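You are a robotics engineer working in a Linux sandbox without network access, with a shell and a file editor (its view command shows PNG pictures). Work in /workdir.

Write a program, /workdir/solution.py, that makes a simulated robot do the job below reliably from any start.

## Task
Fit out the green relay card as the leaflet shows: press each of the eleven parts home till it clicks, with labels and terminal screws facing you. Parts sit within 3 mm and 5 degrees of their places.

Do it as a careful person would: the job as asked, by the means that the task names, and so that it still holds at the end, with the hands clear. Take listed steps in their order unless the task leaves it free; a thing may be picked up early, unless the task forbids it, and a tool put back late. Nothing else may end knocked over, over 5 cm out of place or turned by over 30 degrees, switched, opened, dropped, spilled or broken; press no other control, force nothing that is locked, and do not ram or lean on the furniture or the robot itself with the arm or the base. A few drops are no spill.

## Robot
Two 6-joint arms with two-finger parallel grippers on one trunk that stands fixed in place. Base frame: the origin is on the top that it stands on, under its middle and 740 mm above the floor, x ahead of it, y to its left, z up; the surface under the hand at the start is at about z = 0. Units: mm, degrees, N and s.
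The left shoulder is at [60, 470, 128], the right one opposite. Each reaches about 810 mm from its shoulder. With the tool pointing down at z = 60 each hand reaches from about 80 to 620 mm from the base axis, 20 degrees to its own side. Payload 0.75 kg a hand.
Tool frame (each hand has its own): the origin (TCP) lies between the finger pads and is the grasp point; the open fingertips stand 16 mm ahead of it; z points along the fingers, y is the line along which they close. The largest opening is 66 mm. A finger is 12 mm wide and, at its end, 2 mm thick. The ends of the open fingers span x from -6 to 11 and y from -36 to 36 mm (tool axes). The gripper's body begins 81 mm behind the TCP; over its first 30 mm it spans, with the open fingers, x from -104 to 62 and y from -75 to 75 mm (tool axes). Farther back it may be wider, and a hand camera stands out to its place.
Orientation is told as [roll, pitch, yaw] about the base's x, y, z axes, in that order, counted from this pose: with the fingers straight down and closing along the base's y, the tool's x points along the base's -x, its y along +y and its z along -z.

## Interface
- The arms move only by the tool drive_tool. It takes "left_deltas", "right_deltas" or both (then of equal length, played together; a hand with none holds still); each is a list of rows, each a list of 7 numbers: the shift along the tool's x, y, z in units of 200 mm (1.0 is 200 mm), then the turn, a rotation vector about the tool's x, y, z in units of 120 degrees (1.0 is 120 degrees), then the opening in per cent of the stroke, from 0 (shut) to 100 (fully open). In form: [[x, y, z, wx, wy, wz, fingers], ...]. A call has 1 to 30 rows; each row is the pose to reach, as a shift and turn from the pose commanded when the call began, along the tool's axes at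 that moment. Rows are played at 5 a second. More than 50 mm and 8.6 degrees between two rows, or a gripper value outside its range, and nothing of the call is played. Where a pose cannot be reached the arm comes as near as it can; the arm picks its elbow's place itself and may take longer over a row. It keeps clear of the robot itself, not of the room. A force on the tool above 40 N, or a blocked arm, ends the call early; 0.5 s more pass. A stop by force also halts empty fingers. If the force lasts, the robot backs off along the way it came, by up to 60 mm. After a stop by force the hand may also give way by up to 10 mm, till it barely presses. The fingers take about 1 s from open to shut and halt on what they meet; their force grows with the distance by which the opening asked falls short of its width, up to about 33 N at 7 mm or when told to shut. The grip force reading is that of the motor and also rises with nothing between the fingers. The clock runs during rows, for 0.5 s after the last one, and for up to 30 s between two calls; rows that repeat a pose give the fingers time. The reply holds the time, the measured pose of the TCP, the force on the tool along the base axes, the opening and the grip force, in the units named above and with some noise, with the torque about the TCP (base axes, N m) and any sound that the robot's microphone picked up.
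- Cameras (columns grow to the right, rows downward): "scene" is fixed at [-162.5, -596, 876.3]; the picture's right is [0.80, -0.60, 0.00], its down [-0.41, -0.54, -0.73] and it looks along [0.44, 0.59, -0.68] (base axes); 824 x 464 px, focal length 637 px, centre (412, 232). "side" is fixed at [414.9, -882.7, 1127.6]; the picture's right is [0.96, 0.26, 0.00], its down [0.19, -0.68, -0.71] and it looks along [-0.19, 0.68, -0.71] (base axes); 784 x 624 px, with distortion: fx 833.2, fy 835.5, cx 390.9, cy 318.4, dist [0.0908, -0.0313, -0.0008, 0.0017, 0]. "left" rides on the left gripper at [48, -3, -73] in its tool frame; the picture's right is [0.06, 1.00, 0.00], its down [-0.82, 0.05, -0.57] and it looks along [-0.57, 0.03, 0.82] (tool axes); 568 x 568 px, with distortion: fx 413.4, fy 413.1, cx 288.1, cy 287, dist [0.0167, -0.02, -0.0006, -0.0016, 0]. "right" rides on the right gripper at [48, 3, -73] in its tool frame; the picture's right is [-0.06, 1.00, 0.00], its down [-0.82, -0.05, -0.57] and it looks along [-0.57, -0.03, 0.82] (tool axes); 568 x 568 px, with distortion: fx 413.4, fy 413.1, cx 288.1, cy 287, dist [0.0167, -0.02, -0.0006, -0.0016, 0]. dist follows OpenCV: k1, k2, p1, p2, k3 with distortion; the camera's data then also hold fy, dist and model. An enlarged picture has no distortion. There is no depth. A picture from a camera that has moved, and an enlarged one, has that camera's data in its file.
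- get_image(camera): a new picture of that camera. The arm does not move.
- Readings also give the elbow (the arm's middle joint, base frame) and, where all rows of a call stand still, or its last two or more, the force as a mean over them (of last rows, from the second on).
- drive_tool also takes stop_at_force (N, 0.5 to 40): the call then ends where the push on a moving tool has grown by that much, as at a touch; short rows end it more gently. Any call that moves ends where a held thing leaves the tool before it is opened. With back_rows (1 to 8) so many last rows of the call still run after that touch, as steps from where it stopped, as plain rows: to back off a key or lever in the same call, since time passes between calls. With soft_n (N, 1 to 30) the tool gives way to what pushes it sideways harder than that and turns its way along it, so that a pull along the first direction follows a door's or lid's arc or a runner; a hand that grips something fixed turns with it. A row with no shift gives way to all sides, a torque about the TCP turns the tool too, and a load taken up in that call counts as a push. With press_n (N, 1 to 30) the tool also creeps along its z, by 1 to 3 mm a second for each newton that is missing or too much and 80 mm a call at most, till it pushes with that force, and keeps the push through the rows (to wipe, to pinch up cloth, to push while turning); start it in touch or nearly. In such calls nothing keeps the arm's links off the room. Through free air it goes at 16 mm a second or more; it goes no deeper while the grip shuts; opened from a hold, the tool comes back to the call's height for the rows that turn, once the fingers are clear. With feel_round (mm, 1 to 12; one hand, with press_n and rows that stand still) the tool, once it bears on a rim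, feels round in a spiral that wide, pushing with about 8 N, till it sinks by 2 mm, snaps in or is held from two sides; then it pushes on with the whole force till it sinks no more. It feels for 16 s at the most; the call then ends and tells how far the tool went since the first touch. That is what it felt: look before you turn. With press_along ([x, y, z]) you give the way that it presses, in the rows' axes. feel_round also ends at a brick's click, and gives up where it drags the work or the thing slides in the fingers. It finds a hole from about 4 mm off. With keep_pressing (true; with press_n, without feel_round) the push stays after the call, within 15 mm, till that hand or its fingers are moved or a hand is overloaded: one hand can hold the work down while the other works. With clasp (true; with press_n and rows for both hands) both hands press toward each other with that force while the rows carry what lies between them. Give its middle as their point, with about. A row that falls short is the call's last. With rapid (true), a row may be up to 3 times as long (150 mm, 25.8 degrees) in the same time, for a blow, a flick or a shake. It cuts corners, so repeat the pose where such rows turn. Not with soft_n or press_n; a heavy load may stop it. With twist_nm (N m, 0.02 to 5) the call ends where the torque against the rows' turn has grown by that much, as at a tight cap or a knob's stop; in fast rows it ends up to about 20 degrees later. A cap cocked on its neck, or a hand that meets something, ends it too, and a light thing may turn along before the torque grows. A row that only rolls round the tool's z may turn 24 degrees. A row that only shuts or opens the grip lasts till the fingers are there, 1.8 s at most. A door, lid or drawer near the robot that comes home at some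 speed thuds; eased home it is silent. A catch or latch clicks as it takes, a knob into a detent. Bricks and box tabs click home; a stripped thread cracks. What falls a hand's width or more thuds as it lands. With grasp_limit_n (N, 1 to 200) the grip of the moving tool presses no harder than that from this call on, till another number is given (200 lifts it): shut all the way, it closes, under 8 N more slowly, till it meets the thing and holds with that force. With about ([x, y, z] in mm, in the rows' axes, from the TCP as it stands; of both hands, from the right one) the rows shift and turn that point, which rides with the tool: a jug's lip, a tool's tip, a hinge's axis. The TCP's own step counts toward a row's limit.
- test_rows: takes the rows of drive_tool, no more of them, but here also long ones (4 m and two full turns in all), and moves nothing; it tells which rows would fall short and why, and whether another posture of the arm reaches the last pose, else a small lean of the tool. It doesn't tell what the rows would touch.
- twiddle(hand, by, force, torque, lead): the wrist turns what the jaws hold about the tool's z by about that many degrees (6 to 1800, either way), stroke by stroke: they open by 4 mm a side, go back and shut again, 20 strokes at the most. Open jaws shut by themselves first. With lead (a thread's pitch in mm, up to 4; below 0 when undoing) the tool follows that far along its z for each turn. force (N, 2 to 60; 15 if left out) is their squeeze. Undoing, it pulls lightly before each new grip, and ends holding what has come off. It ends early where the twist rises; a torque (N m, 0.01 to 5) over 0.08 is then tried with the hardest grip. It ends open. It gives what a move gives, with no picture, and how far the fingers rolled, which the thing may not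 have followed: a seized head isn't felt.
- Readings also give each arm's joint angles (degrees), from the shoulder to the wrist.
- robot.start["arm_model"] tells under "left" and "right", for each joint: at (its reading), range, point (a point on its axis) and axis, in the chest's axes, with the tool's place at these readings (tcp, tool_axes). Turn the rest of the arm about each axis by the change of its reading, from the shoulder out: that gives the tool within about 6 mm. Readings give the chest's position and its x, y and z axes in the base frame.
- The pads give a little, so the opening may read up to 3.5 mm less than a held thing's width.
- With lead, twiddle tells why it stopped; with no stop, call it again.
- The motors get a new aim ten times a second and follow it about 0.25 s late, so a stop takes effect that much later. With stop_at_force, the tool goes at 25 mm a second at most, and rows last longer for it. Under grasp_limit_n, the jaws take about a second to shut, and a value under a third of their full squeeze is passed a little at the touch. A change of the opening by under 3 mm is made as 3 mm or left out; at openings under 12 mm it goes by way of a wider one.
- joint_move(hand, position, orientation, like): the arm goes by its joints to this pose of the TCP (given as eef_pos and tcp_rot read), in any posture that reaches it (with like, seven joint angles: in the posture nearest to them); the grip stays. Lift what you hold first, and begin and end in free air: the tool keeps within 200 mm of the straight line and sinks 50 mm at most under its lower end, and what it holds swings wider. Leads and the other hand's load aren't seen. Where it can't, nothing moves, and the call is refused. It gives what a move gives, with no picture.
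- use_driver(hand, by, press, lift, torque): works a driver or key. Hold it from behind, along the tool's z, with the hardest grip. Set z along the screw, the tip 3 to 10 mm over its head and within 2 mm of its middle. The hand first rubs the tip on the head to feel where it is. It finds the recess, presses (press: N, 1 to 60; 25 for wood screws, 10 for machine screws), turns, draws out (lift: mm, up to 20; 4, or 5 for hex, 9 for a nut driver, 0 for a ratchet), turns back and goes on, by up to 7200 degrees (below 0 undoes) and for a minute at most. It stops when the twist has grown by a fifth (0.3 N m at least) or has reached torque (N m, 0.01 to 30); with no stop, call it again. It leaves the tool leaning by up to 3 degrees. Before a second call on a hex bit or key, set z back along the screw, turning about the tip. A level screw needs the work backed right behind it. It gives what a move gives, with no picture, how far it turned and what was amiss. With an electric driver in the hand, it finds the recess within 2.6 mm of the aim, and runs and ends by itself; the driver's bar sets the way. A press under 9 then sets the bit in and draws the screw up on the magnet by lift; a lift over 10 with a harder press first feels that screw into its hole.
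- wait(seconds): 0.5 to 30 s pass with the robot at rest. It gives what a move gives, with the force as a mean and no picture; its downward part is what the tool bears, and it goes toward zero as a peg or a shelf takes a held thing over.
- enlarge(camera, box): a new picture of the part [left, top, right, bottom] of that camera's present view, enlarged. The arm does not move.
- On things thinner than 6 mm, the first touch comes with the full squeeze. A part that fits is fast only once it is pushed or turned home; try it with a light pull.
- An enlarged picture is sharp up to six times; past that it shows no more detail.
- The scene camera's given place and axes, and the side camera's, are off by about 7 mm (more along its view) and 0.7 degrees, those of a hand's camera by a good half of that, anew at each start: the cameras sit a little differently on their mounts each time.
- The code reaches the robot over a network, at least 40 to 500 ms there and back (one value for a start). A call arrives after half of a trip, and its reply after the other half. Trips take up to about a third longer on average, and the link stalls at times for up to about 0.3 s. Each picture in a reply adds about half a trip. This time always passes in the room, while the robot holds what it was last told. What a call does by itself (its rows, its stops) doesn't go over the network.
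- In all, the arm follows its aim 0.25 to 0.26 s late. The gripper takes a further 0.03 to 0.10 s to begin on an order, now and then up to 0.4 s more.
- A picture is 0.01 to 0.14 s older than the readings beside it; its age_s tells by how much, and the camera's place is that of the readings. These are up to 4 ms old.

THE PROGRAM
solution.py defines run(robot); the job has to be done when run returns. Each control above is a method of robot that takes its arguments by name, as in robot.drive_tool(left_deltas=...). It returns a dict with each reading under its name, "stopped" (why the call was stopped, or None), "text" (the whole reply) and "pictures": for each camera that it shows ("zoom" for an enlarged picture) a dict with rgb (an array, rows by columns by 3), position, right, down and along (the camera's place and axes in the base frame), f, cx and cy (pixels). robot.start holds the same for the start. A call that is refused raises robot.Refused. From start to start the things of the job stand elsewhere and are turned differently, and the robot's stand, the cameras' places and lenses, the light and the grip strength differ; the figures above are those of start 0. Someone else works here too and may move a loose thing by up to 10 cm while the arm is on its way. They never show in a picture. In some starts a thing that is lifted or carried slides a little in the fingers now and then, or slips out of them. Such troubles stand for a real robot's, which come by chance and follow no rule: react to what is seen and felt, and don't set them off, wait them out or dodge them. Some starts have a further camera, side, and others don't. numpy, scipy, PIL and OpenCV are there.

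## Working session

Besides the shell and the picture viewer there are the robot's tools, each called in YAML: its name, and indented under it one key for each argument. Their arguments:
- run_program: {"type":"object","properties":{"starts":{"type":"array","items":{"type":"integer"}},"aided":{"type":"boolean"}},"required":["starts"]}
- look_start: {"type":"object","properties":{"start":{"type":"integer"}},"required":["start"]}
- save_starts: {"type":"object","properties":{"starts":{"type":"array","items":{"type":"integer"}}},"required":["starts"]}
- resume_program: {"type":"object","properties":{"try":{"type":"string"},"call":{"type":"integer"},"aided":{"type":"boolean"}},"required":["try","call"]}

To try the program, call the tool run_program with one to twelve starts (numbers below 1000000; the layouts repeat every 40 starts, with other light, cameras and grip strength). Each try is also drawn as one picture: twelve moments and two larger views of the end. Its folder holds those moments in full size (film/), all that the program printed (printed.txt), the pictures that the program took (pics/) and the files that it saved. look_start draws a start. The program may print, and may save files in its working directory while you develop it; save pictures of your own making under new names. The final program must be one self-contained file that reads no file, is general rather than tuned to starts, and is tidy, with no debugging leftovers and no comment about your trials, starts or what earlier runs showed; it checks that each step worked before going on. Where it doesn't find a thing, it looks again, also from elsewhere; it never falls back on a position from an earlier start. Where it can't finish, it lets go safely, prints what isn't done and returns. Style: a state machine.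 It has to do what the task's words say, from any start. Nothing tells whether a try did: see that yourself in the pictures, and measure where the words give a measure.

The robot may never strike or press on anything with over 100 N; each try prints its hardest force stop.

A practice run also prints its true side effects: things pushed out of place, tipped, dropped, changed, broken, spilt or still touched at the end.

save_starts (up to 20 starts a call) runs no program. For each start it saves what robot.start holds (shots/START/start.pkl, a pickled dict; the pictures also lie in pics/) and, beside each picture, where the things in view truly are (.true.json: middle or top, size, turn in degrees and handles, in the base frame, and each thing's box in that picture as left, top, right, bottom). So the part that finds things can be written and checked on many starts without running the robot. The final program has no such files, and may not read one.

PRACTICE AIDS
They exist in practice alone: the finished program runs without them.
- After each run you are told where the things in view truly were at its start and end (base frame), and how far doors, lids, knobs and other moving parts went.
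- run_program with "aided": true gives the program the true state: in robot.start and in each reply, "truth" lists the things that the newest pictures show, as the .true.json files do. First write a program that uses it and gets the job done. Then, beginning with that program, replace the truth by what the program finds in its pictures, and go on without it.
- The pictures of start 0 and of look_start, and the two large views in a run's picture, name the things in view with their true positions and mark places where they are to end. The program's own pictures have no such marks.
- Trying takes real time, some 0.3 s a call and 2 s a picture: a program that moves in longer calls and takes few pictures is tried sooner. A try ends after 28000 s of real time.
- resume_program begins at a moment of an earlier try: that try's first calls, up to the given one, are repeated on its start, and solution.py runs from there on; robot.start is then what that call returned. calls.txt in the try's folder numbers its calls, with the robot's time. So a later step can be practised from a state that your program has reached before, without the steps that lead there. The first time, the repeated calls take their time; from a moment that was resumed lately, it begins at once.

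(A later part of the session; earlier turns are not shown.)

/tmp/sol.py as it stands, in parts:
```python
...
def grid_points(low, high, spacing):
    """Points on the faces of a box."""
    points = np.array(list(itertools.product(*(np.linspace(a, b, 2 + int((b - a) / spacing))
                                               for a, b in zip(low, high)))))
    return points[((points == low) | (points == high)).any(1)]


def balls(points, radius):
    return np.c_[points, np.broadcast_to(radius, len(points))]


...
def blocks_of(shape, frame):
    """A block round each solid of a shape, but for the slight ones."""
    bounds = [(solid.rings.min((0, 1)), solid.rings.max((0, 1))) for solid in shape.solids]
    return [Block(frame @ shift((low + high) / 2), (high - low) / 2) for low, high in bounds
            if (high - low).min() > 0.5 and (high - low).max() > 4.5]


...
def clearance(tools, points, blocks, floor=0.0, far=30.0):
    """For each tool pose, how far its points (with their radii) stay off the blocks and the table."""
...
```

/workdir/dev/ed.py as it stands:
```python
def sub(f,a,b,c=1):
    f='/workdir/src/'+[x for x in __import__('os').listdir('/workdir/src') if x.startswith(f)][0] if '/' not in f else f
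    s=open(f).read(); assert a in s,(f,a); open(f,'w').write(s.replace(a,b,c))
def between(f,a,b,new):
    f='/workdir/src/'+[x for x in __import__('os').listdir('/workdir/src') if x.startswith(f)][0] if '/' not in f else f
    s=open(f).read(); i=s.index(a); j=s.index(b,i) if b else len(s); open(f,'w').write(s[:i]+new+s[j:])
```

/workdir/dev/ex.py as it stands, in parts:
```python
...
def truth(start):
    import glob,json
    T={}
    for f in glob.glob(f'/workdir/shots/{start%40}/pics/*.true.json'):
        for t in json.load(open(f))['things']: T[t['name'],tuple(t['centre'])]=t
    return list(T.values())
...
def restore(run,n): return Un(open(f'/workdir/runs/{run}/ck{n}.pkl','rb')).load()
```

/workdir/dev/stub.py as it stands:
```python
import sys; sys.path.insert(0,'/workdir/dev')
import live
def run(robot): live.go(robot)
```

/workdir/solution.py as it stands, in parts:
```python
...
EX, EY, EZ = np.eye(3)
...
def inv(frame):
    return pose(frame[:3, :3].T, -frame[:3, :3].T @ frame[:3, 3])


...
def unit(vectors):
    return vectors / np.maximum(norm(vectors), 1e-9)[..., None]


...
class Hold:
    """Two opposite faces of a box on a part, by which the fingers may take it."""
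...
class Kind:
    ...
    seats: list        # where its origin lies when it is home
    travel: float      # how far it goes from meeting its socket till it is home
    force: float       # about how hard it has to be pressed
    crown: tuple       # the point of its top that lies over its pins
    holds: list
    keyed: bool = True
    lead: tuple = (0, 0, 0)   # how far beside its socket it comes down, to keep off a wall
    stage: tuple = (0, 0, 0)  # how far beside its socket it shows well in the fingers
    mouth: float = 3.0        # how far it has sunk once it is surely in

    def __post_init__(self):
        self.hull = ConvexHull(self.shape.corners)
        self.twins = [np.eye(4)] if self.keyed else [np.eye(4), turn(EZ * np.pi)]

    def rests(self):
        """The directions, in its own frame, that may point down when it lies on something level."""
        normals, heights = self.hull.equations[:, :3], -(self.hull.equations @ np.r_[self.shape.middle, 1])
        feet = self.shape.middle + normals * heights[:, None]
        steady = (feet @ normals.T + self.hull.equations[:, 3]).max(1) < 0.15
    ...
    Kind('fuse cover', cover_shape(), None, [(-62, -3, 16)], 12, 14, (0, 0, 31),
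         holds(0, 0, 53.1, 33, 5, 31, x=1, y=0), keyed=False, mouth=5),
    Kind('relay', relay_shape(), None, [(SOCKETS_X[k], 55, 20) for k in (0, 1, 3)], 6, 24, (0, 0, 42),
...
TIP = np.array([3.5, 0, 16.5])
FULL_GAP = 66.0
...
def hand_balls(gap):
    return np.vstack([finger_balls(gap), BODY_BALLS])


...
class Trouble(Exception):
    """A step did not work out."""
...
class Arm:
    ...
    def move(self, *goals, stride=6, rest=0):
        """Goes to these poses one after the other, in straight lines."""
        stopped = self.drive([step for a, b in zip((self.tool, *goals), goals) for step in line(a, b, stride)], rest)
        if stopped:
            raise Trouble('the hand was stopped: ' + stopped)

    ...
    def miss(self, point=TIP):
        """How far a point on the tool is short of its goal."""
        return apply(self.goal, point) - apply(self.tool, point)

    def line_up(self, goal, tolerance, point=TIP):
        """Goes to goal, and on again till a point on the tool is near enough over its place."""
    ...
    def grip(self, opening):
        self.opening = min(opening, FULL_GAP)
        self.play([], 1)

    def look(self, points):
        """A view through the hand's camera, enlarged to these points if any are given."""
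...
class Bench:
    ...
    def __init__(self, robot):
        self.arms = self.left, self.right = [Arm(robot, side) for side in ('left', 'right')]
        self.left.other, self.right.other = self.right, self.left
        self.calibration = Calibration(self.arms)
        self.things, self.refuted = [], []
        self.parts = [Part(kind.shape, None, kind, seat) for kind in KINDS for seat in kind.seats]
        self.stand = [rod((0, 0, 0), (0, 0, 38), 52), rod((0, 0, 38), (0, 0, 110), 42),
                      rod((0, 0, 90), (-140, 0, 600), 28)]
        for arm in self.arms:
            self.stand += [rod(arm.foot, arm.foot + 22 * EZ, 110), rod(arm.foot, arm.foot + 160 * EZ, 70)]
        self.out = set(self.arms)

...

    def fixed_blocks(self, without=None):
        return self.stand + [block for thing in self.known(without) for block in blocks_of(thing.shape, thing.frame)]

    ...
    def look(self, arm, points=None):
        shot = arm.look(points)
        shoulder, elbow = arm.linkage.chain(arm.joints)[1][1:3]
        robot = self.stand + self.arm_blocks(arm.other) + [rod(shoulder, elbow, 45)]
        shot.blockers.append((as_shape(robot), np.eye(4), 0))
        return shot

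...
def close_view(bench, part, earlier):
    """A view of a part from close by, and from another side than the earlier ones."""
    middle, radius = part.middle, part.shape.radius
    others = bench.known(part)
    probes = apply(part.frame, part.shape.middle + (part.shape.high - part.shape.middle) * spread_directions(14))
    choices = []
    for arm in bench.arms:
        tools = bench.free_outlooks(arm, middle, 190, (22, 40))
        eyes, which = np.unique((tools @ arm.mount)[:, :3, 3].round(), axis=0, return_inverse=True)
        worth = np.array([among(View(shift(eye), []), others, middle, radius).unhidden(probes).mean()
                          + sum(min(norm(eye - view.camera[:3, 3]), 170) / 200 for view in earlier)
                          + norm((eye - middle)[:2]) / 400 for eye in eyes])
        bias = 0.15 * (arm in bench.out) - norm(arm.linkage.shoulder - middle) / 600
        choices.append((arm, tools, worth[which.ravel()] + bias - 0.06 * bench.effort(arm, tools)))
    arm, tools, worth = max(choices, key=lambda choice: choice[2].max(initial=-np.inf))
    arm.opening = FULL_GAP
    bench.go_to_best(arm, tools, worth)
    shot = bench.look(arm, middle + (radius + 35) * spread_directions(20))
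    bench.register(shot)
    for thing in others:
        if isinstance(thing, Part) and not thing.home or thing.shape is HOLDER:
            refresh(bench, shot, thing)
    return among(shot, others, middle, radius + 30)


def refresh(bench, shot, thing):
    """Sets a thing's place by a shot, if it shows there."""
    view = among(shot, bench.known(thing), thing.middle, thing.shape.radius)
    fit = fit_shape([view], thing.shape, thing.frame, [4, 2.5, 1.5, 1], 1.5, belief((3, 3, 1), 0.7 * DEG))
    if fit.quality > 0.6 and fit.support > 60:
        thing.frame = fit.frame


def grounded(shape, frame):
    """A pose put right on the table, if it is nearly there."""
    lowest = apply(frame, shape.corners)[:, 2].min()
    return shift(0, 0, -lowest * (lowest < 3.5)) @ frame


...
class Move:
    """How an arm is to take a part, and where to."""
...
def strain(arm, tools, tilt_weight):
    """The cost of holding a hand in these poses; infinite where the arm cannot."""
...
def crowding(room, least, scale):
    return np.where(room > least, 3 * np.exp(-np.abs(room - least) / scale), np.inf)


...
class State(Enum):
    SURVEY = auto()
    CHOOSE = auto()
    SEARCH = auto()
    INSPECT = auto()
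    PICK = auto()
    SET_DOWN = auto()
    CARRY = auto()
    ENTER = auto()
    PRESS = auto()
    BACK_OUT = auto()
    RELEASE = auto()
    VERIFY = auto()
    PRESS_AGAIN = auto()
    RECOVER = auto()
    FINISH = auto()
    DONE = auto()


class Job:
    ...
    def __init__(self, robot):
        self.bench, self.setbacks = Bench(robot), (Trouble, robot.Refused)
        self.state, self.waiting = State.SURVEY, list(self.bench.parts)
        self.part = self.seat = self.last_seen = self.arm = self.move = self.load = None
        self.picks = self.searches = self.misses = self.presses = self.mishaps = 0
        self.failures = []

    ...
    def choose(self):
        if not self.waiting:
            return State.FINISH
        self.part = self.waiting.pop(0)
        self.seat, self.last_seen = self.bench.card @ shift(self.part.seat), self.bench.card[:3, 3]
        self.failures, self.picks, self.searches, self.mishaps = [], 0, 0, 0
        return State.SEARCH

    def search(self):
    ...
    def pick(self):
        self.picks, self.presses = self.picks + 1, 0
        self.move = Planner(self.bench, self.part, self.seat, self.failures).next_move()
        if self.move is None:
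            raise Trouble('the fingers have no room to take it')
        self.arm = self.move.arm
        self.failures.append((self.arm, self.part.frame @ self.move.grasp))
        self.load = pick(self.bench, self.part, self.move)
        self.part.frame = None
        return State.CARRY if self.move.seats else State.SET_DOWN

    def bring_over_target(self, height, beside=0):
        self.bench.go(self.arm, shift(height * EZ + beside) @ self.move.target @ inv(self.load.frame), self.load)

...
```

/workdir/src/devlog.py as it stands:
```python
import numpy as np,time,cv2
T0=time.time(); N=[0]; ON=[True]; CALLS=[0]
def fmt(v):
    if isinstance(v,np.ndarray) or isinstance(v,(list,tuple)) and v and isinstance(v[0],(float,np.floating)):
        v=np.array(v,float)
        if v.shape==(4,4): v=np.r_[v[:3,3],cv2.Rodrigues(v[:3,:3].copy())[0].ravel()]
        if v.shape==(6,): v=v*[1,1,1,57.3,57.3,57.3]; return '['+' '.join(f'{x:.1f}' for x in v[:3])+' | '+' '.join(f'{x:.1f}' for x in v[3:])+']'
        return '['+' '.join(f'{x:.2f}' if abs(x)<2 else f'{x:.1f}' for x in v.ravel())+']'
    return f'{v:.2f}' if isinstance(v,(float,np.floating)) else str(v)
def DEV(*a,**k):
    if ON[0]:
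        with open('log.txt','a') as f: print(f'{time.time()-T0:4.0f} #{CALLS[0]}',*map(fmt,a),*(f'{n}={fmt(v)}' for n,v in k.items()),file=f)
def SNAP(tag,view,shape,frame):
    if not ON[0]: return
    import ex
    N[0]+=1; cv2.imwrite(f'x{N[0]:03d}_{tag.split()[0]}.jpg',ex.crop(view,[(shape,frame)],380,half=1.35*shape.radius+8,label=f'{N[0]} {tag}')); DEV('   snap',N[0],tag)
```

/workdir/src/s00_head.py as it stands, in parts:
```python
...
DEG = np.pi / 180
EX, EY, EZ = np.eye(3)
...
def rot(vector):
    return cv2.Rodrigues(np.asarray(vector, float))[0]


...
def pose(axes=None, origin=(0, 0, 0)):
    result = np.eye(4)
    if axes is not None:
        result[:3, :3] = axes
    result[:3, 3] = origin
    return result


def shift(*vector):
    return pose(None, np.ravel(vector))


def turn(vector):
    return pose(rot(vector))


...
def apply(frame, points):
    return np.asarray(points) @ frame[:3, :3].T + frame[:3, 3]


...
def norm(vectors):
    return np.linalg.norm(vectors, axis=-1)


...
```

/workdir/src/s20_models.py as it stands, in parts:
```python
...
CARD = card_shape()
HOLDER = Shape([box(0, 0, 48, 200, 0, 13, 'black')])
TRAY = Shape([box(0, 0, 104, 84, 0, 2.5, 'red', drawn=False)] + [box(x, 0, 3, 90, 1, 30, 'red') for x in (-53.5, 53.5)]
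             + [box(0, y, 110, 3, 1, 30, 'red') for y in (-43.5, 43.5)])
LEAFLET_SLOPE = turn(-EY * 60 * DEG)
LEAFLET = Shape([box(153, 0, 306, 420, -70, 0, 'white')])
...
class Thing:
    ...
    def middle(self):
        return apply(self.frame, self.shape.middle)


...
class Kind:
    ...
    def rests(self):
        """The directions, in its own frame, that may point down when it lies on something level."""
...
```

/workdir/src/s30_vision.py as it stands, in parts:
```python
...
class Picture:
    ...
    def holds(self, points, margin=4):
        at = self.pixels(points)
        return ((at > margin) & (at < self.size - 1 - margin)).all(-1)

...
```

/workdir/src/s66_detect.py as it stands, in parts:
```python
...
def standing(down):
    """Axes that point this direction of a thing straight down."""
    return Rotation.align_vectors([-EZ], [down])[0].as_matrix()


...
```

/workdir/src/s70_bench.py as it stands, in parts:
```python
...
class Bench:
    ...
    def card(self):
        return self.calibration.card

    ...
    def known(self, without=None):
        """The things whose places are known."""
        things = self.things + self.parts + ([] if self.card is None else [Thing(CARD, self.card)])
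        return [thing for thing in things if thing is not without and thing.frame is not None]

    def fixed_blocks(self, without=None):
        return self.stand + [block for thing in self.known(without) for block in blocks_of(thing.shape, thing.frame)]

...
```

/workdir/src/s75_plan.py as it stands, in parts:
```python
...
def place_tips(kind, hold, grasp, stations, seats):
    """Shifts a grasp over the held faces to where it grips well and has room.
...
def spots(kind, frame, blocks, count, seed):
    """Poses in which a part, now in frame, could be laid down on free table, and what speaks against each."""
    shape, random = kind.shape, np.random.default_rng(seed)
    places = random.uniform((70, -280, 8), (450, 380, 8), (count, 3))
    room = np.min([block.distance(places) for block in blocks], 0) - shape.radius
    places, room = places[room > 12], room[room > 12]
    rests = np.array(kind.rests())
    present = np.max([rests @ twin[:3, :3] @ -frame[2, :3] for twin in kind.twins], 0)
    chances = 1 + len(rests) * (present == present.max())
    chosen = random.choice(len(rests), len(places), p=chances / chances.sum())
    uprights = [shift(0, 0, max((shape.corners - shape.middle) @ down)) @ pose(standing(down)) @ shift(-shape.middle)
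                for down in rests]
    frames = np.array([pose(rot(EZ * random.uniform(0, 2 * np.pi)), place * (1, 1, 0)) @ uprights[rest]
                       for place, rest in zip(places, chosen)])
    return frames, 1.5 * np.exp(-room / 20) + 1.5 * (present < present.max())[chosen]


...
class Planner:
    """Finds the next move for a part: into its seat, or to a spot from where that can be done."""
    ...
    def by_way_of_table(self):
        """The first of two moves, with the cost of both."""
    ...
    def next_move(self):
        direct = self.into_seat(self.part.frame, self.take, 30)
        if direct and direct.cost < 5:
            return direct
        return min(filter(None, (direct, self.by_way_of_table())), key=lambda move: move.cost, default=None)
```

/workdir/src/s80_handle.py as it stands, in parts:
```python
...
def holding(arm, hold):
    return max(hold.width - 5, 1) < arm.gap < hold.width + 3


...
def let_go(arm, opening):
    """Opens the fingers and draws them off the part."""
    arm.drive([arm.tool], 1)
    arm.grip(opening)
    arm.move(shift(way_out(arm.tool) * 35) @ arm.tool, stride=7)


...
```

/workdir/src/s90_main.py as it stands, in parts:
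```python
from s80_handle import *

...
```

View /workdir/v/a.png

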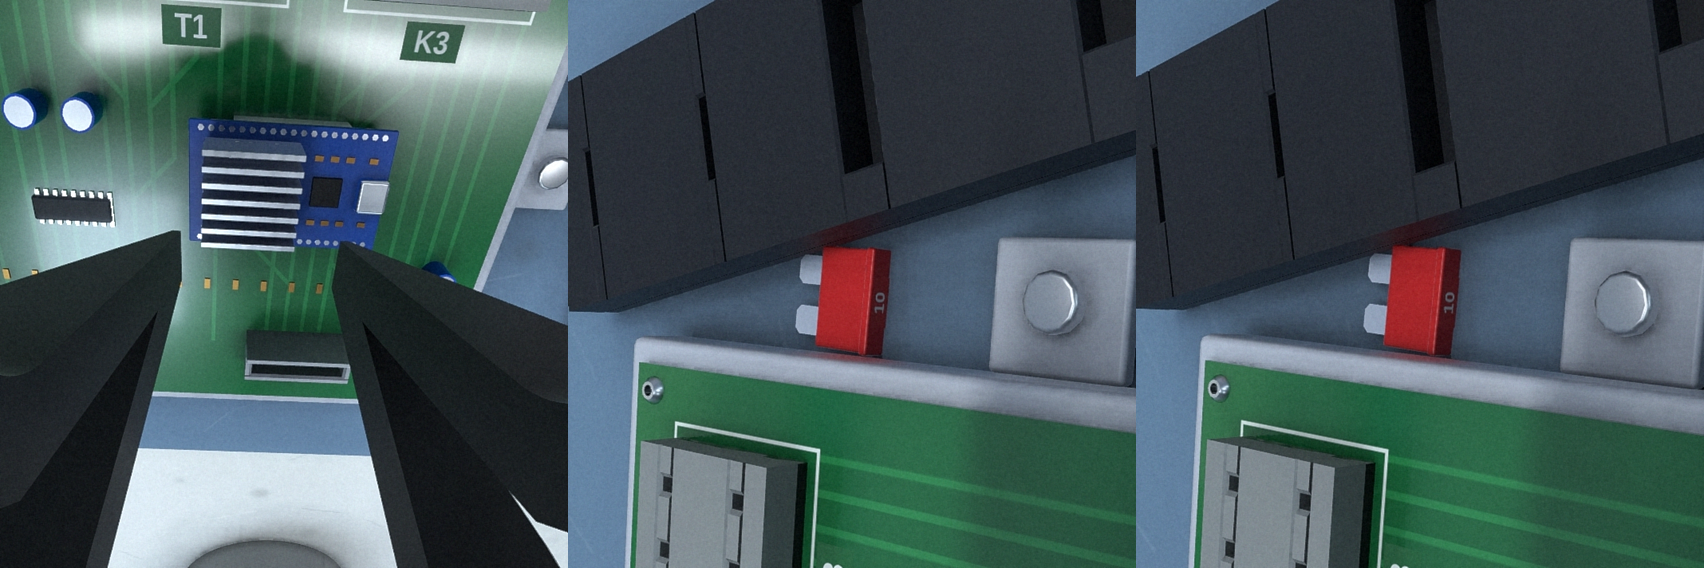

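```bash
cd /workdir/dev; cat t_plan.py | cut -c1-260; sed -n 70,110p ex.py | cut -c1-240; python - <<'E'
from ex import *
for t in truth(24): print({k:v for k,v in t.items() if k in('name','centre','yaw','tilt','size')})
E
```

```text
from ex import *
devlog.ON[0]=False
for st in map(int,sys.argv[1:]):
    b=rebuilt(st); seats=[s for k in KINDS for s in k.seats]; o=[]; T=truth(st); t00=time.time()
    for p,s in zip(b.parts,seats):
        S=b.card@shift(s); o.append(p.kind.name[:4].strip()+':')
        if p.frame is None or min(norm(p.middle-t['centre']) for t in T if p.kind.name in t['name'])>15: o[-1]+='LOST'
        else:
          p.frame=shift(0,0,-min(apply(p.frame,p.shape.corners)[:,2].min(),0))@p.frame
          for k in range(3):
            t0=time.time(); m=Planner(b,p,S,[]).next_move()
            if m is None: o[-1]+='NONE'; break
            tl=[np.arccos(-(F@m.grasp)[2,2])/DEG for F in(p.frame,m.target)]
            o[-1]+=f"{m.arm.side[0].upper()}{'xyz'[m.hold.axis]}{tl[0]:.0f}/{tl[1]:.0f}c{m.cost:.1f}"+('' if m.seats else f'({m.target[0,3]:.0f},{m.target[1,3]:.0f})')
            p.frame=m.target
            if m.seats: break
        p.frame=S
    print(st,round(time.time()-t00),' '.join(o),flush=True)
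def crop(view,items,size=230,half=None,reach=.8,label=''):
    pic=view.pictures[0]; shape,F=items[0]; c=apply(inv(view.camera)@F,shape.middle); r=pic.f*(half or 1.5*shape.radius)/c[2]; at=pic.pixels(c); sc=size/2/r
    im=cv2.warpAffine(pic.rgb[:,:,::-1],np.array([[sc,0,size/2-sc*at[0]],[0,sc,size/2-sc*at[1]]]),(size,size),flags=cv2.INTER_CUBIC)
    for shape,frame in items:
        o=view.outline(shape,frame,shape.radius/12 if shape.radius<50 else 2)
        if not len(o.points): continue
        uv=(pic.pixels(apply(inv(view.camera)@frame,o.points))-at)*sc+size/2
        pl,m,g=find_edges(view,frame,o,reach); e=dot(pl,apply(frame,o.points)-view.camera[:3,3]); ok=(m>.2)&(np.abs(e)<np.hypot(.3,.7*g))
        for q,good in zip(uv,ok): cv2.circle(im,(int(q[0]*16),int(q[1]*16)),12,(0,255,255) if good else (255,0,255),-1,cv2.LINE_AA,4)
    cv2.putText(im,label,(2,12),0,.42,(0,0,0),3); cv2.putText(im,label,(2,12),0,.42,(255,255,255),1)
    return im
KIND={k.name:k for k in KINDS}

def rebuilt(start):
    """Bench after the survey, with things and parts."""
    import os
    b,shots=survey(start); f=f'/workdir/dev/cache/b{start}.pkl'
    for a in b.arms: a.turning=np.zeros(6); a.foot=a.linkage.shoulder*(1,1,0); a.barred=[rod(a.foot,a.foot+84*EZ,118),rod(a.foot,a.foot+300*EZ,70)]; a.other=b.arms[a is b.arms[0]]
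    b.parts=[Part(k.shape,None,k,s) for k in KINDS for s in k.seats]; b.refuted=[]
    b.stand+=[rod((60,y,0),(60,y,22),110) for y in(470,-470)]
    S=[LEAFLET,WALL,HOLDER,TRAY]
    if not os.path.exists(f):
        b.things=find_leaflets(shots,b.card)+[t for t in(find_box(shots,HOLDER,'black'),find_box(shots,TRAY,'red')) if t]
        spot_parts(b,shots,.45)
        pickle.dump(([(S.index(t.shape),t.frame) for t in b.things],[p.frame for p in b.parts]),open(f,'wb'))
    T,P=pickle.load(open(f,'rb')); b.things=[Thing(S[i],F) for i,F in T]
    for p,F in zip(b.parts,P): p.frame=F
    return b
class Counted:
    def __init__(s,r,n=0): s.r=r; s.start=r.start; s.Refused=r.Refused; devlog.CALLS[0]=n
    def __getattr__(s,k):
        f=getattr(s.r,k)
        def g(**a):
            devlog.CALLS[0]+=1; o=f(**a)
            for l in o['text'].split('\n'):
                if l.startswith('heard'): DEV('  SOUND',l)
            return o
        return g
def attach(robot,b,n=0):
    r=Counted(robot,n)
    for a in b.arms:
{'name': 'plug-in relay', 'centre': [142.0, 159.0, 21.0], 'size': [36.0, 28.0, 42.0], 'yaw': 84.0, 'tilt': 0}
{'name': 'plug-in relay', 'centre': [444.0, 332.0, 21.0], 'size': [36.0, 28.0, 42.0], 'yaw': 169.0, 'tilt': 0}
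{'name': 'plug-in relay', 'centre': [380.0, 74.0, 21.0], 'size': [36.0, 28.0, 42.0], 'yaw': 16.0, 'tilt': 0}
{'name': 'timer module', 'centre': [271.0, 398.0, 24.0], 'size': [36.0, 28.0, 47.0], 'yaw': -124.0, 'tilt': 0}
{'name': 'processor module', 'centre': [295.0, 277.0, 11.0], 'size': [52.0, 32.0, 22.0], 'yaw': 144.0, 'tilt': 0}
{'name': 'orange terminal block', 'centre': [330.0, -202.0, 12.0], 'size': [15.0, 15.0, 24.0], 'yaw': 82.0, 'tilt': 0}
{'name': 'green terminal block', 'centre': [228.0, -167.0, 8.0], 'size': [20.0, 15.0, 24.0], 'yaw': -178.0, 'tilt': 90}
{'name': 'grey terminal block', 'centre': [389.0, 218.0, 12.0], 'size': [30.0, 15.0, 24.0], 'yaw': 148.0, 'tilt': 0}
{'name': 'red fuse', 'centre': [301.0, -65.0, 3.0], 'size': [5.0, 19.0, 19.0], 'yaw': -17.0, 'tilt': 90}
{'name': 'beige fuse', 'centre': [110.0, 110.0, 3.0], 'size': [5.0, 19.0, 19.0], 'yaw': 179.0, 'tilt': 90}
{'name': 'fuse cover', 'centre': [264.0, -197.0, 16.0], 'size': [53.0, 33.0, 31.0], 'yaw': 8.0, 'tilt': 0}
{'name': 'leaflet', 'centre': [541.0, 70.0, 133.0], 'size': [420.0, 193.0, 265.0], 'yaw': -90.0, 'tilt': 0}
{'name': 'parts holder', 'centre': [277.0, -106.0, 7.0], 'size': [48.0, 200.0, 13.0], 'yaw': -76.0, 'tilt': 0}
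{'name': 'scrap tray', 'centre': [280.0, -365.0, 15.0], 'size': [110.0, 90.0, 30.0], 'yaw': -90.0, 'tilt': 0}
```

```bash
cd /workdir/dev; cat > t_mc.py <<'E'
from live import *
devlog.ON[0]=False
def synthetic(st,rng):
    run='038_start200'; b=restore(run,sorted(int(re.findall(r'ck(\d+)',c)[0]) for c in glob.glob(f'/workdir/runs/{run}/ck*.pkl'))[1]).bench
    T=[]
    for t in truth(st):
        if all(t['name']!=u['name'] or norm(np.array(t['centre'])-u['centre'])>5 for u in T): T.append(t)
    tray=[t for t in T if 'tray' in t['name']][0]['centre']
    b.calibration.card=pose(rot(-EZ*np.pi/2),(tray[0]-25,tray[1]+435,0))
    b.things=[]
    for t in T:
        F=pose(rot(EZ*t['yaw']*DEG),(*t['centre'][:2],0))
        if 'holder' in t['name']: b.things.append(Thing(HOLDER,F))
        if 'tray' in t['name']: b.things.append(Thing(TRAY,F))
        if 'leaflet' in t['name']: b.things.append(Thing(LEAFLET,F@turn(EZ*np.pi/2)@shift(-92,0,0)@LEAFLET_SLOPE))
    for p in b.parts:
        c=[t for t in T if p.kind.name in t['name']]
        if not c: p.frame=None; continue
        t=c[0]; T.remove(t); R=rot(EZ*t['yaw']*DEG)
        if t['tilt']>20: R=rot(EZ*rng.uniform(0,6.3))@standing(min(p.kind.rests()[1:],key=lambda r:-abs(r[0]) if 'fuse' in p.kind.name else r[1]))
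        F=pose(R,t['centre'])@shift(-p.shape.middle); p.frame=shift(0,0,-apply(F,p.shape.corners)[:,2].min())@F
    return b
def room(b,p):
    pts=balls(grid_points(p.shape.low,p.shape.high,4),0); return clearance(p.frame,pts,b.fixed_blocks(p),-99)[0]
def cases(seed,count,near=5):
    for n in range(count):
        rng=np.random.default_rng([seed,n]); st=rng.integers(40); b=synthetic(st,rng); k=rng.integers(11); p=b.parts[k]
        if p.frame is None: continue
        for q in b.parts[:k]: q.frame=b.card@shift(q.seat); q.home=True
        F=p.frame; tries=0
        for _ in range(400):
            m=apply(F,p.shape.middle); p.frame=shift(m+np.r_[rng.uniform(-80,80,2),0])@turn(EZ*rng.uniform(0,6.3))@shift(-m)@F
            r=room(b,p); tries+=r>0
            if 0<r<near: break
        else: continue
        yield n,st,b,p,tries
if __name__=='__main__':
    N=tot=0; t0=time.time()
    for n,st,b,p,tries in cases(int(sys.argv[1]),int(sys.argv[2])):
        m=Planner(b,p,b.card@shift(p.seat),[]).next_move(); N+=1; tot+=tries
        if m is None or m.cost>20:
            pts=balls(grid_points(p.shape.low,p.shape.high,4),0); names={CARD:'card',HOLDER:'holder',TRAY:'tray',LEAFLET:'leaflet'}
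            by=[(names.get(t.shape) or t.kind.name[:8],int(r)) for t in b.known(p) for r in clearance(p.frame,pts,blocks_of(t.shape,t.frame),-99) if r<22]
            print(n,st,p.kind.name,p.middle.round(),m and round(m.cost),by,int(clearance(p.frame,pts,b.stand,-99)[0]),flush=True)
        if time.time()-t0>520: break
    print('cases',N,'of free placings',tot)
E
export OMP_NUM_THREADS=1 OPENBLAS_NUM_THREADS=1; python t_mc.py 0 400 > /tmp/a.txt 2>&1 & python t_mc.py 1 400 > /tmp/b.txt 2>&1; wait; cat /tmp/a.txt /tmp/b.txt
```

```text
155 6 beige fuse [ 130. -193.    2.] None [('fuse cov', 18), ('grey ter', 3)] 30
161 25 beige fuse [ 472. -181.    2.] None [('fuse cov', 1)] 30
307 31 red fuse [405.  -4.   2.] None [('grey ter', 3), ('orange t', 0), ('card', 0)] 30
359 33 orange terminal block [543. -23.  12.] None [('leaflet', 0)] 30
cases 381 of free placings 8023
82 36 red fuse [375. 165.   2.] None [('relay', 0), ('card', 17)] 30
128 27 beige fuse [ 554. -104.    2.] None [('leaflet', 2)] 30
337 36 red fuse [358. 138.   2.] None [('relay', 2), ('card', 1)] 30
344 19 beige fuse [355. -62.   2.] None [('holder', 0), ('card', 2)] 30
382 27 beige fuse [ 539. -115.    2.] None [('leaflet', 3)] 30
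cases 384 of free placings 7248
```

```bash
cd /workdir/dev; cat > ../src/s85_room.py <<'E'
from s80_handle import *


# ---------------------------------------------------------------- making room

SLIDE, MOST_SLIDES = 18.0, 2


def slid_aside(bench, part, thing):
    """Where a thing can be slid to, to give a part the most room, and how much that is worth."""
    frames = np.array([thing.frame] + [shift(SLIDE * rot(EZ * yaw * DEG)[0]) @ thing.frame for yaw in range(0, 360, 15)])
    skin = balls(grid_points(thing.shape.low, thing.shape.high, 5), 0)
    room = clearance(frames, skin, bench.fixed_blocks(thing), -99)
    gaps = clearance(frames, skin, blocks_of(part.shape, part.frame), -99, 60)
    worth = (gaps - gaps[0]) * np.exp(-gaps[0] / 15) * (room > min(room[0], 0) - 0.5)
    return frames[worth.argmax()], worth.max()


def grasps_from_above(thing):
    """Yields holds on the sides of a thing, each with the tool's pose in the thing's frame."""
    half = thing.shape.high - thing.shape.middle
    upright, *level = np.argsort(-np.abs(thing.frame[2, :3]))
    for (axis, other), sign, share in itertools.product((level, level[::-1]), (1, -1), np.linspace(-0.6, 0.6, 13)):
        across = unit(sign * thing.frame[:3, axis] * (1, 1, 0))
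        tips = thing.middle + share * half[other] * thing.frame[:3, other] + max(half[upright] - 9, -2) * EZ
        tool = pose(np.c_[np.cross(EZ, across), across, -EZ], tips) @ shift(-TIP)
        if 2 * half[axis] < FULL_GAP - 9:
            yield Hold(axis, thing.shape.middle, half, 2 * abs(share)), inv(thing.frame) @ tool


def plan_slide(bench, part):
    """The loose thing that hems a part in and the move that slides it aside, or None."""
    options = []
    for thing in bench.loose(part):
        target, worth = slid_aside(bench, part, thing)
        if worth < 4 or bench.slid.count(thing) >= MOST_SLIDES:
            continue
        for (hold, grasp), arm in itertools.product(grasps_from_above(thing), bench.arms):
            tools = np.array([thing.frame, target]) @ grasp
            room = clearance(tools, hand_balls(hold.width + 9), bench.fixed_blocks(thing) + arm.barred, -9).min()
            cost = hold.cost + strain(arm, tools, 0).sum() + crowding(room, 0, 2) - worth / 2
            if np.isfinite(cost):
                options.append((thing, Move(cost, arm, hold, grasp, hold.width + 9, target, False)))
    return min(options, key=lambda option: option[1].cost, default=None)


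def slide(bench, thing, move):
    """Takes hold of a thing and slides it over the table."""
    arm, way = move.arm, move.target[:3, 3] - thing.frame[:3, 3]
    bench.slid.append(thing)
    arm.opening = move.opening
    bench.go(arm, shift(0, 0, 40) @ thing.frame @ move.grasp)
    refresh(bench, bench.look(arm), thing)
    goal = grounded(thing.shape, thing.frame) @ move.grasp
    arm.line_up(shift(0, 0, 13) @ goal, 1.2)
    arm.move(goal)
    DEV('slide down', arm.miss(), force=arm.force)
    if -arm.miss()[2] > 4:
        raise Trouble('the fingers did not get down beside its neighbour')
    arm.grip(0)
    held = inv(arm.tool) @ thing.frame
    if holding(arm, move.hold):
        arm.move(shift(way) @ arm.tool, stride=2)
        thing.frame = arm.tool @ held
    DEV('slid', arm.miss(), arm.gap, force=arm.force)
    let_go(arm, move.opening)
E
cat > _e.py <<'E'
from ed import *
sub('s90','from s80_handle import *','from s85_room import *')
sub('s90','    PICK = auto()\n','    PICK = auto()\n    MAKE_ROOM = auto()\n')
sub('s90','''        self.state, self.waiting = State.SURVEY, list(self.bench.parts)
        self.part = self.seat = self.last_seen = self.arm = self.move = self.load = None''','''        self.state = State.SURVEY
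        self.waiting = 2 * self.bench.parts  # what is given up gets a second turn at the end
        self.part = self.seat = self.last_seen = self.arm = self.move = self.load = self.slide = None''')
sub('s90','''        self.part = self.waiting.pop(0)
''','''        self.part = self.waiting.pop(0)
        covered = [part for part in self.bench.parts if part.kind.name in self.part.kind.covers]
        if self.part.home or not all(part.home for part in covered):
            return State.CHOOSE
''')
sub('s90','''        if self.move is None:
            raise''','''        self.slide = plan_slide(self.bench, self.part) if self.move is None or self.mishaps > 3 else None
        if self.slide:
            return State.MAKE_ROOM
        if self.move is None:
            raise''')
sub('s90','''    def bring_over_target''','''    def make_room(self):
        slide(self.bench, *self.slide)
        return State.INSPECT

    def bring_over_target''')
sub('s20','''    mouth: float = 3.0        # how far it has sunk once it is surely in
''','''    mouth: float = 3.0        # how far it has sunk once it is surely in
    covers: tuple = ()        # the kinds that it shuts in
''')
sub('s20','keyed=False, mouth=5),',"keyed=False, mouth=5, covers=('red fuse', 'beige fuse')),")
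sub('s70','self.things, self.refuted = [], []','self.things, self.refuted, self.slid = [], [], []')
sub('s70','''    def fixed_blocks(''','''    def loose(self, without):
        """The light things that lie about."""
        return [thing for thing in self.known(without)
                if isinstance(thing, Part) and not thing.home or thing.shape is HOLDER]

    def fixed_blocks(''')
sub('s72','''    for thing in others:
        if isinstance(thing, Part) and not thing.home or thing.shape is HOLDER:
            refresh(bench, shot, thing)
''','''    for thing in bench.loose(part):
        refresh(bench, shot, thing)
''')
E
python _e.py; cat > t_sl.py <<'E'
from t_mc import *
def go(b,p,tag):
    b.slid=[]; o=[]
    for k in range(4):
        t0=time.time(); m=Planner(b,p,b.card@shift(p.seat),[]).next_move()
        if m: o.append(f'move {m.cost:.1f}'); break
        s=plan_slide(b,p)
        if not s: o.append('NONE'); break
        t,mv=s; o.append(f'slide {getattr(t,"kind",None) and t.kind.name} {mv.arm.side} {(mv.target-t.frame)[:2,3]} c{mv.cost:.1f} {time.time()-t0:.1f}s'); t.frame=mv.target; b.slid.append(t)
    print(tag,p.kind.name,o,flush=True)
b=synthetic(24,np.random.default_rng(0)); p=b.parts[1]; b.parts[0].frame=b.card@shift(b.parts[0].seat); b.parts[0].home=True
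p.frame=pose(np.c_[EZ,EY,-EX],(301,-64.6,2.6))@shift(-p.shape.middle); go(b,p,'224')
import t_mc
for seed,ns in ((0,(155,161,307)),(1,(82,337,344))):
    for n in ns:
        t_mc.range=lambda c,n=n:[n] if c==999 else __builtins__.range(c)
        for _,st,b,p,_ in cases(seed,999): go(b,p,n)
E
python t_sl.py; cp stub.py ../solution.py
```

```text
224 red fuse ['slide None right [-12.73 -12.73] c-3.8 1.3s', 'NONE']
155 beige fuse ['slide grey terminal block right [12.73 12.73] c-7.0 2.0s', 'move 3.6']
161 beige fuse ['slide fuse cover right [ -9.   -15.59] c-7.6 1.2s', 'move 4.5']
307 red fuse ['slide orange terminal block left [ 0. 18.] c-7.5 2.1s', 'slide grey terminal block right [  0. -18.] c-6.8 2.1s', 'move 7.8']
82 red fuse ['NONE']
337 red fuse ['slide relay left [ 0. 18.] c-7.5 1.4s', 'move 8.5']
344 beige fuse ['slide None right [  0. -18.] c-8.2 1.2s', 'move 5.0']
```

```bash
cd /workdir/dev; cat > t_x.py <<'E'
from t_mc import *
import t_mc
def why(b,p):
    P=Planner(b,p,b.card@shift(p.seat),[])
    for ax in range(3):
        idx=[i for i in np.flatnonzero(np.isfinite(P.take).any(0)) if P.holds[i].axis==ax]
        c=[place_tips(p.kind,P.holds[i],P.grasps[i],[(p.frame,P.blocks)],False)[0] for i in idx]
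        c0=[place_tips(p.kind,P.holds[i],P.grasps[i],[(p.frame,[])],False)[0] for i in idx]
        print(ax,len(idx),np.sort(c)[:6],np.sort(c0)[:3])
b=synthetic(24,np.random.default_rng(0)); p=b.parts[1]; b.parts[0].frame=b.card@shift(b.parts[0].seat); b.parts[0].home=True
p.frame=pose(np.c_[EZ,EY,-EX],(301,-64.6,2.6))@shift(-p.shape.middle); why(b,p)
h=[t for t in b.things if t.shape is HOLDER]; print(len(h)); h[0].frame=shift(-12.7,-12.7,0)@h[0].frame; why(b,p)
h[0].frame=shift(0,-50,0)@h[0].frame; why(b,p)
t_mc.range=lambda c,n=82:[n] if c==999 else __builtins__.range(c)
for _,st,b,p,_ in cases(1,999):
    why(b,p); print(p.frame)
    for t in b.loose(p):
        F,w=slid_aside(b,p,t)
        if w>1: print(t.frame,w)
E
python t_x.py
```

```text
0 0 [] []
1 35 [inf inf inf inf inf inf] [0.3  0.3  0.33]
2 32 [6.76 6.83 6.9  7.54 7.63  inf] [3.08 3.08 3.15]
1
0 0 [] []
1 35 [inf inf inf inf inf inf] [0.3  0.3  0.33]
2 32 [3.45 3.49 3.54 3.56 3.59 3.69] [3.08 3.08 3.15]
0 0 [] []
1 35 [inf inf inf inf inf inf] [0.3  0.3  0.33]
2 32 [3.32 3.33 3.37 3.37 3.45 3.46] [3.08 3.08 3.15]
0 0 [] []
1 21 [inf inf inf inf inf inf] [0.3  0.3  0.33]
2 33 [inf inf inf inf inf inf] [3.08 3.08 3.15]
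[[  0.04  -0.3    0.95 365.71]
 [  0.01   0.95   0.3  162.57]
 [ -1.     0.     0.04   1.83]
 [  0.     0.     0.     1.  ]]
```

```bash
cd /workdir/dev; cat > t_x.py <<'E'
from t_mc import *
import s75_plan
b=synthetic(24,np.random.default_rng(0)); p=b.parts[1]; b.parts[0].frame=b.card@shift(b.parts[0].seat); b.parts[0].home=True
p.frame=pose(np.c_[EZ,EY,-EX],(301,-64.6,2.6))@shift(-p.shape.middle)
P=Planner(b,p,b.card@shift(p.seat),[])
pt=s75_plan.place_tips
def spy(kind,hold,grasp,st,seats):
    r=pt(kind,hold,grasp,st,seats)
    if len(st)>1 or np.isfinite(r[0]): print(' tips',len(st),hold.axis,seats,r[0])
    return r
s75_plan.place_tips=spy
rc=P.rough_costs
def spy2(f,c):
    r=rc(f,c); print('rough',np.isfinite(c).sum(),np.isfinite(r).sum(),len(r)); return r
P.rough_costs=spy2
print(P.by_way_of_table()); print(p.kind.rests())
E
python t_x.py | uniq -c | cut -c1-200
```

```text
      1  tips 1 2 False 6.756989986006621
      1  tips 1 2 False 6.834036382289767
      1  tips 1 2 False 6.895162397285839
      1  tips 1 2 False 7.625704352512113
      1 rough 5 0 2321
      1 rough 114 1760 2321
      1 None
      1 [array([-0., -0., -1.]), array([ 1.  , -0.  , -0.04]), array([-0.  ,  1.  , -0.03]), array([0., 0., 1.]), array([-0.  , -0.95, -0.3 ])]
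```

```bash
cd /workdir/dev; cat > _e.py <<'E'
from ed import *
sub('s75','''    rests = np.array(kind.rests())
    present = np.max([rests @ twin[:3, :3] @ -frame[2, :3] for twin in kind.twins], 0)
''','''    rests = np.array([min((twin[:3, :3] @ rest for twin in kind.twins), key=frame[2, :3].dot) for rest in kind.rests()])
    present = rests @ -frame[2, :3]
''')
E
python _e.py; python t_x.py | tail -4 | cut -c1-100 | head -1; python t_sl.py | head -1
```

```text
       [  -0.04,   -0.4 ,    0.91, -167.81],
224 red fuse ['move 10.5']Traceback (most recent call last):
  File "/workdir/dev/t_sl.py", line 17, in <module>
    for _,st,b,p,_ in cases(seed,999): go(b,p,n)
                                       ~~^^^^^^^
  File "/workdir/dev/t_sl.py", line 10, in go
    print(tag,p.kind.name,o,flush=True)
    ~~~~~^^^^^^^^^^^^^^^^^^^^^^^^^^^^^^
BrokenPipeError: [Errno 32] Broken pipe
Exception ignored on flushing sys.stdout:
BrokenPipeError: [Errno 32] Broken pipe
```

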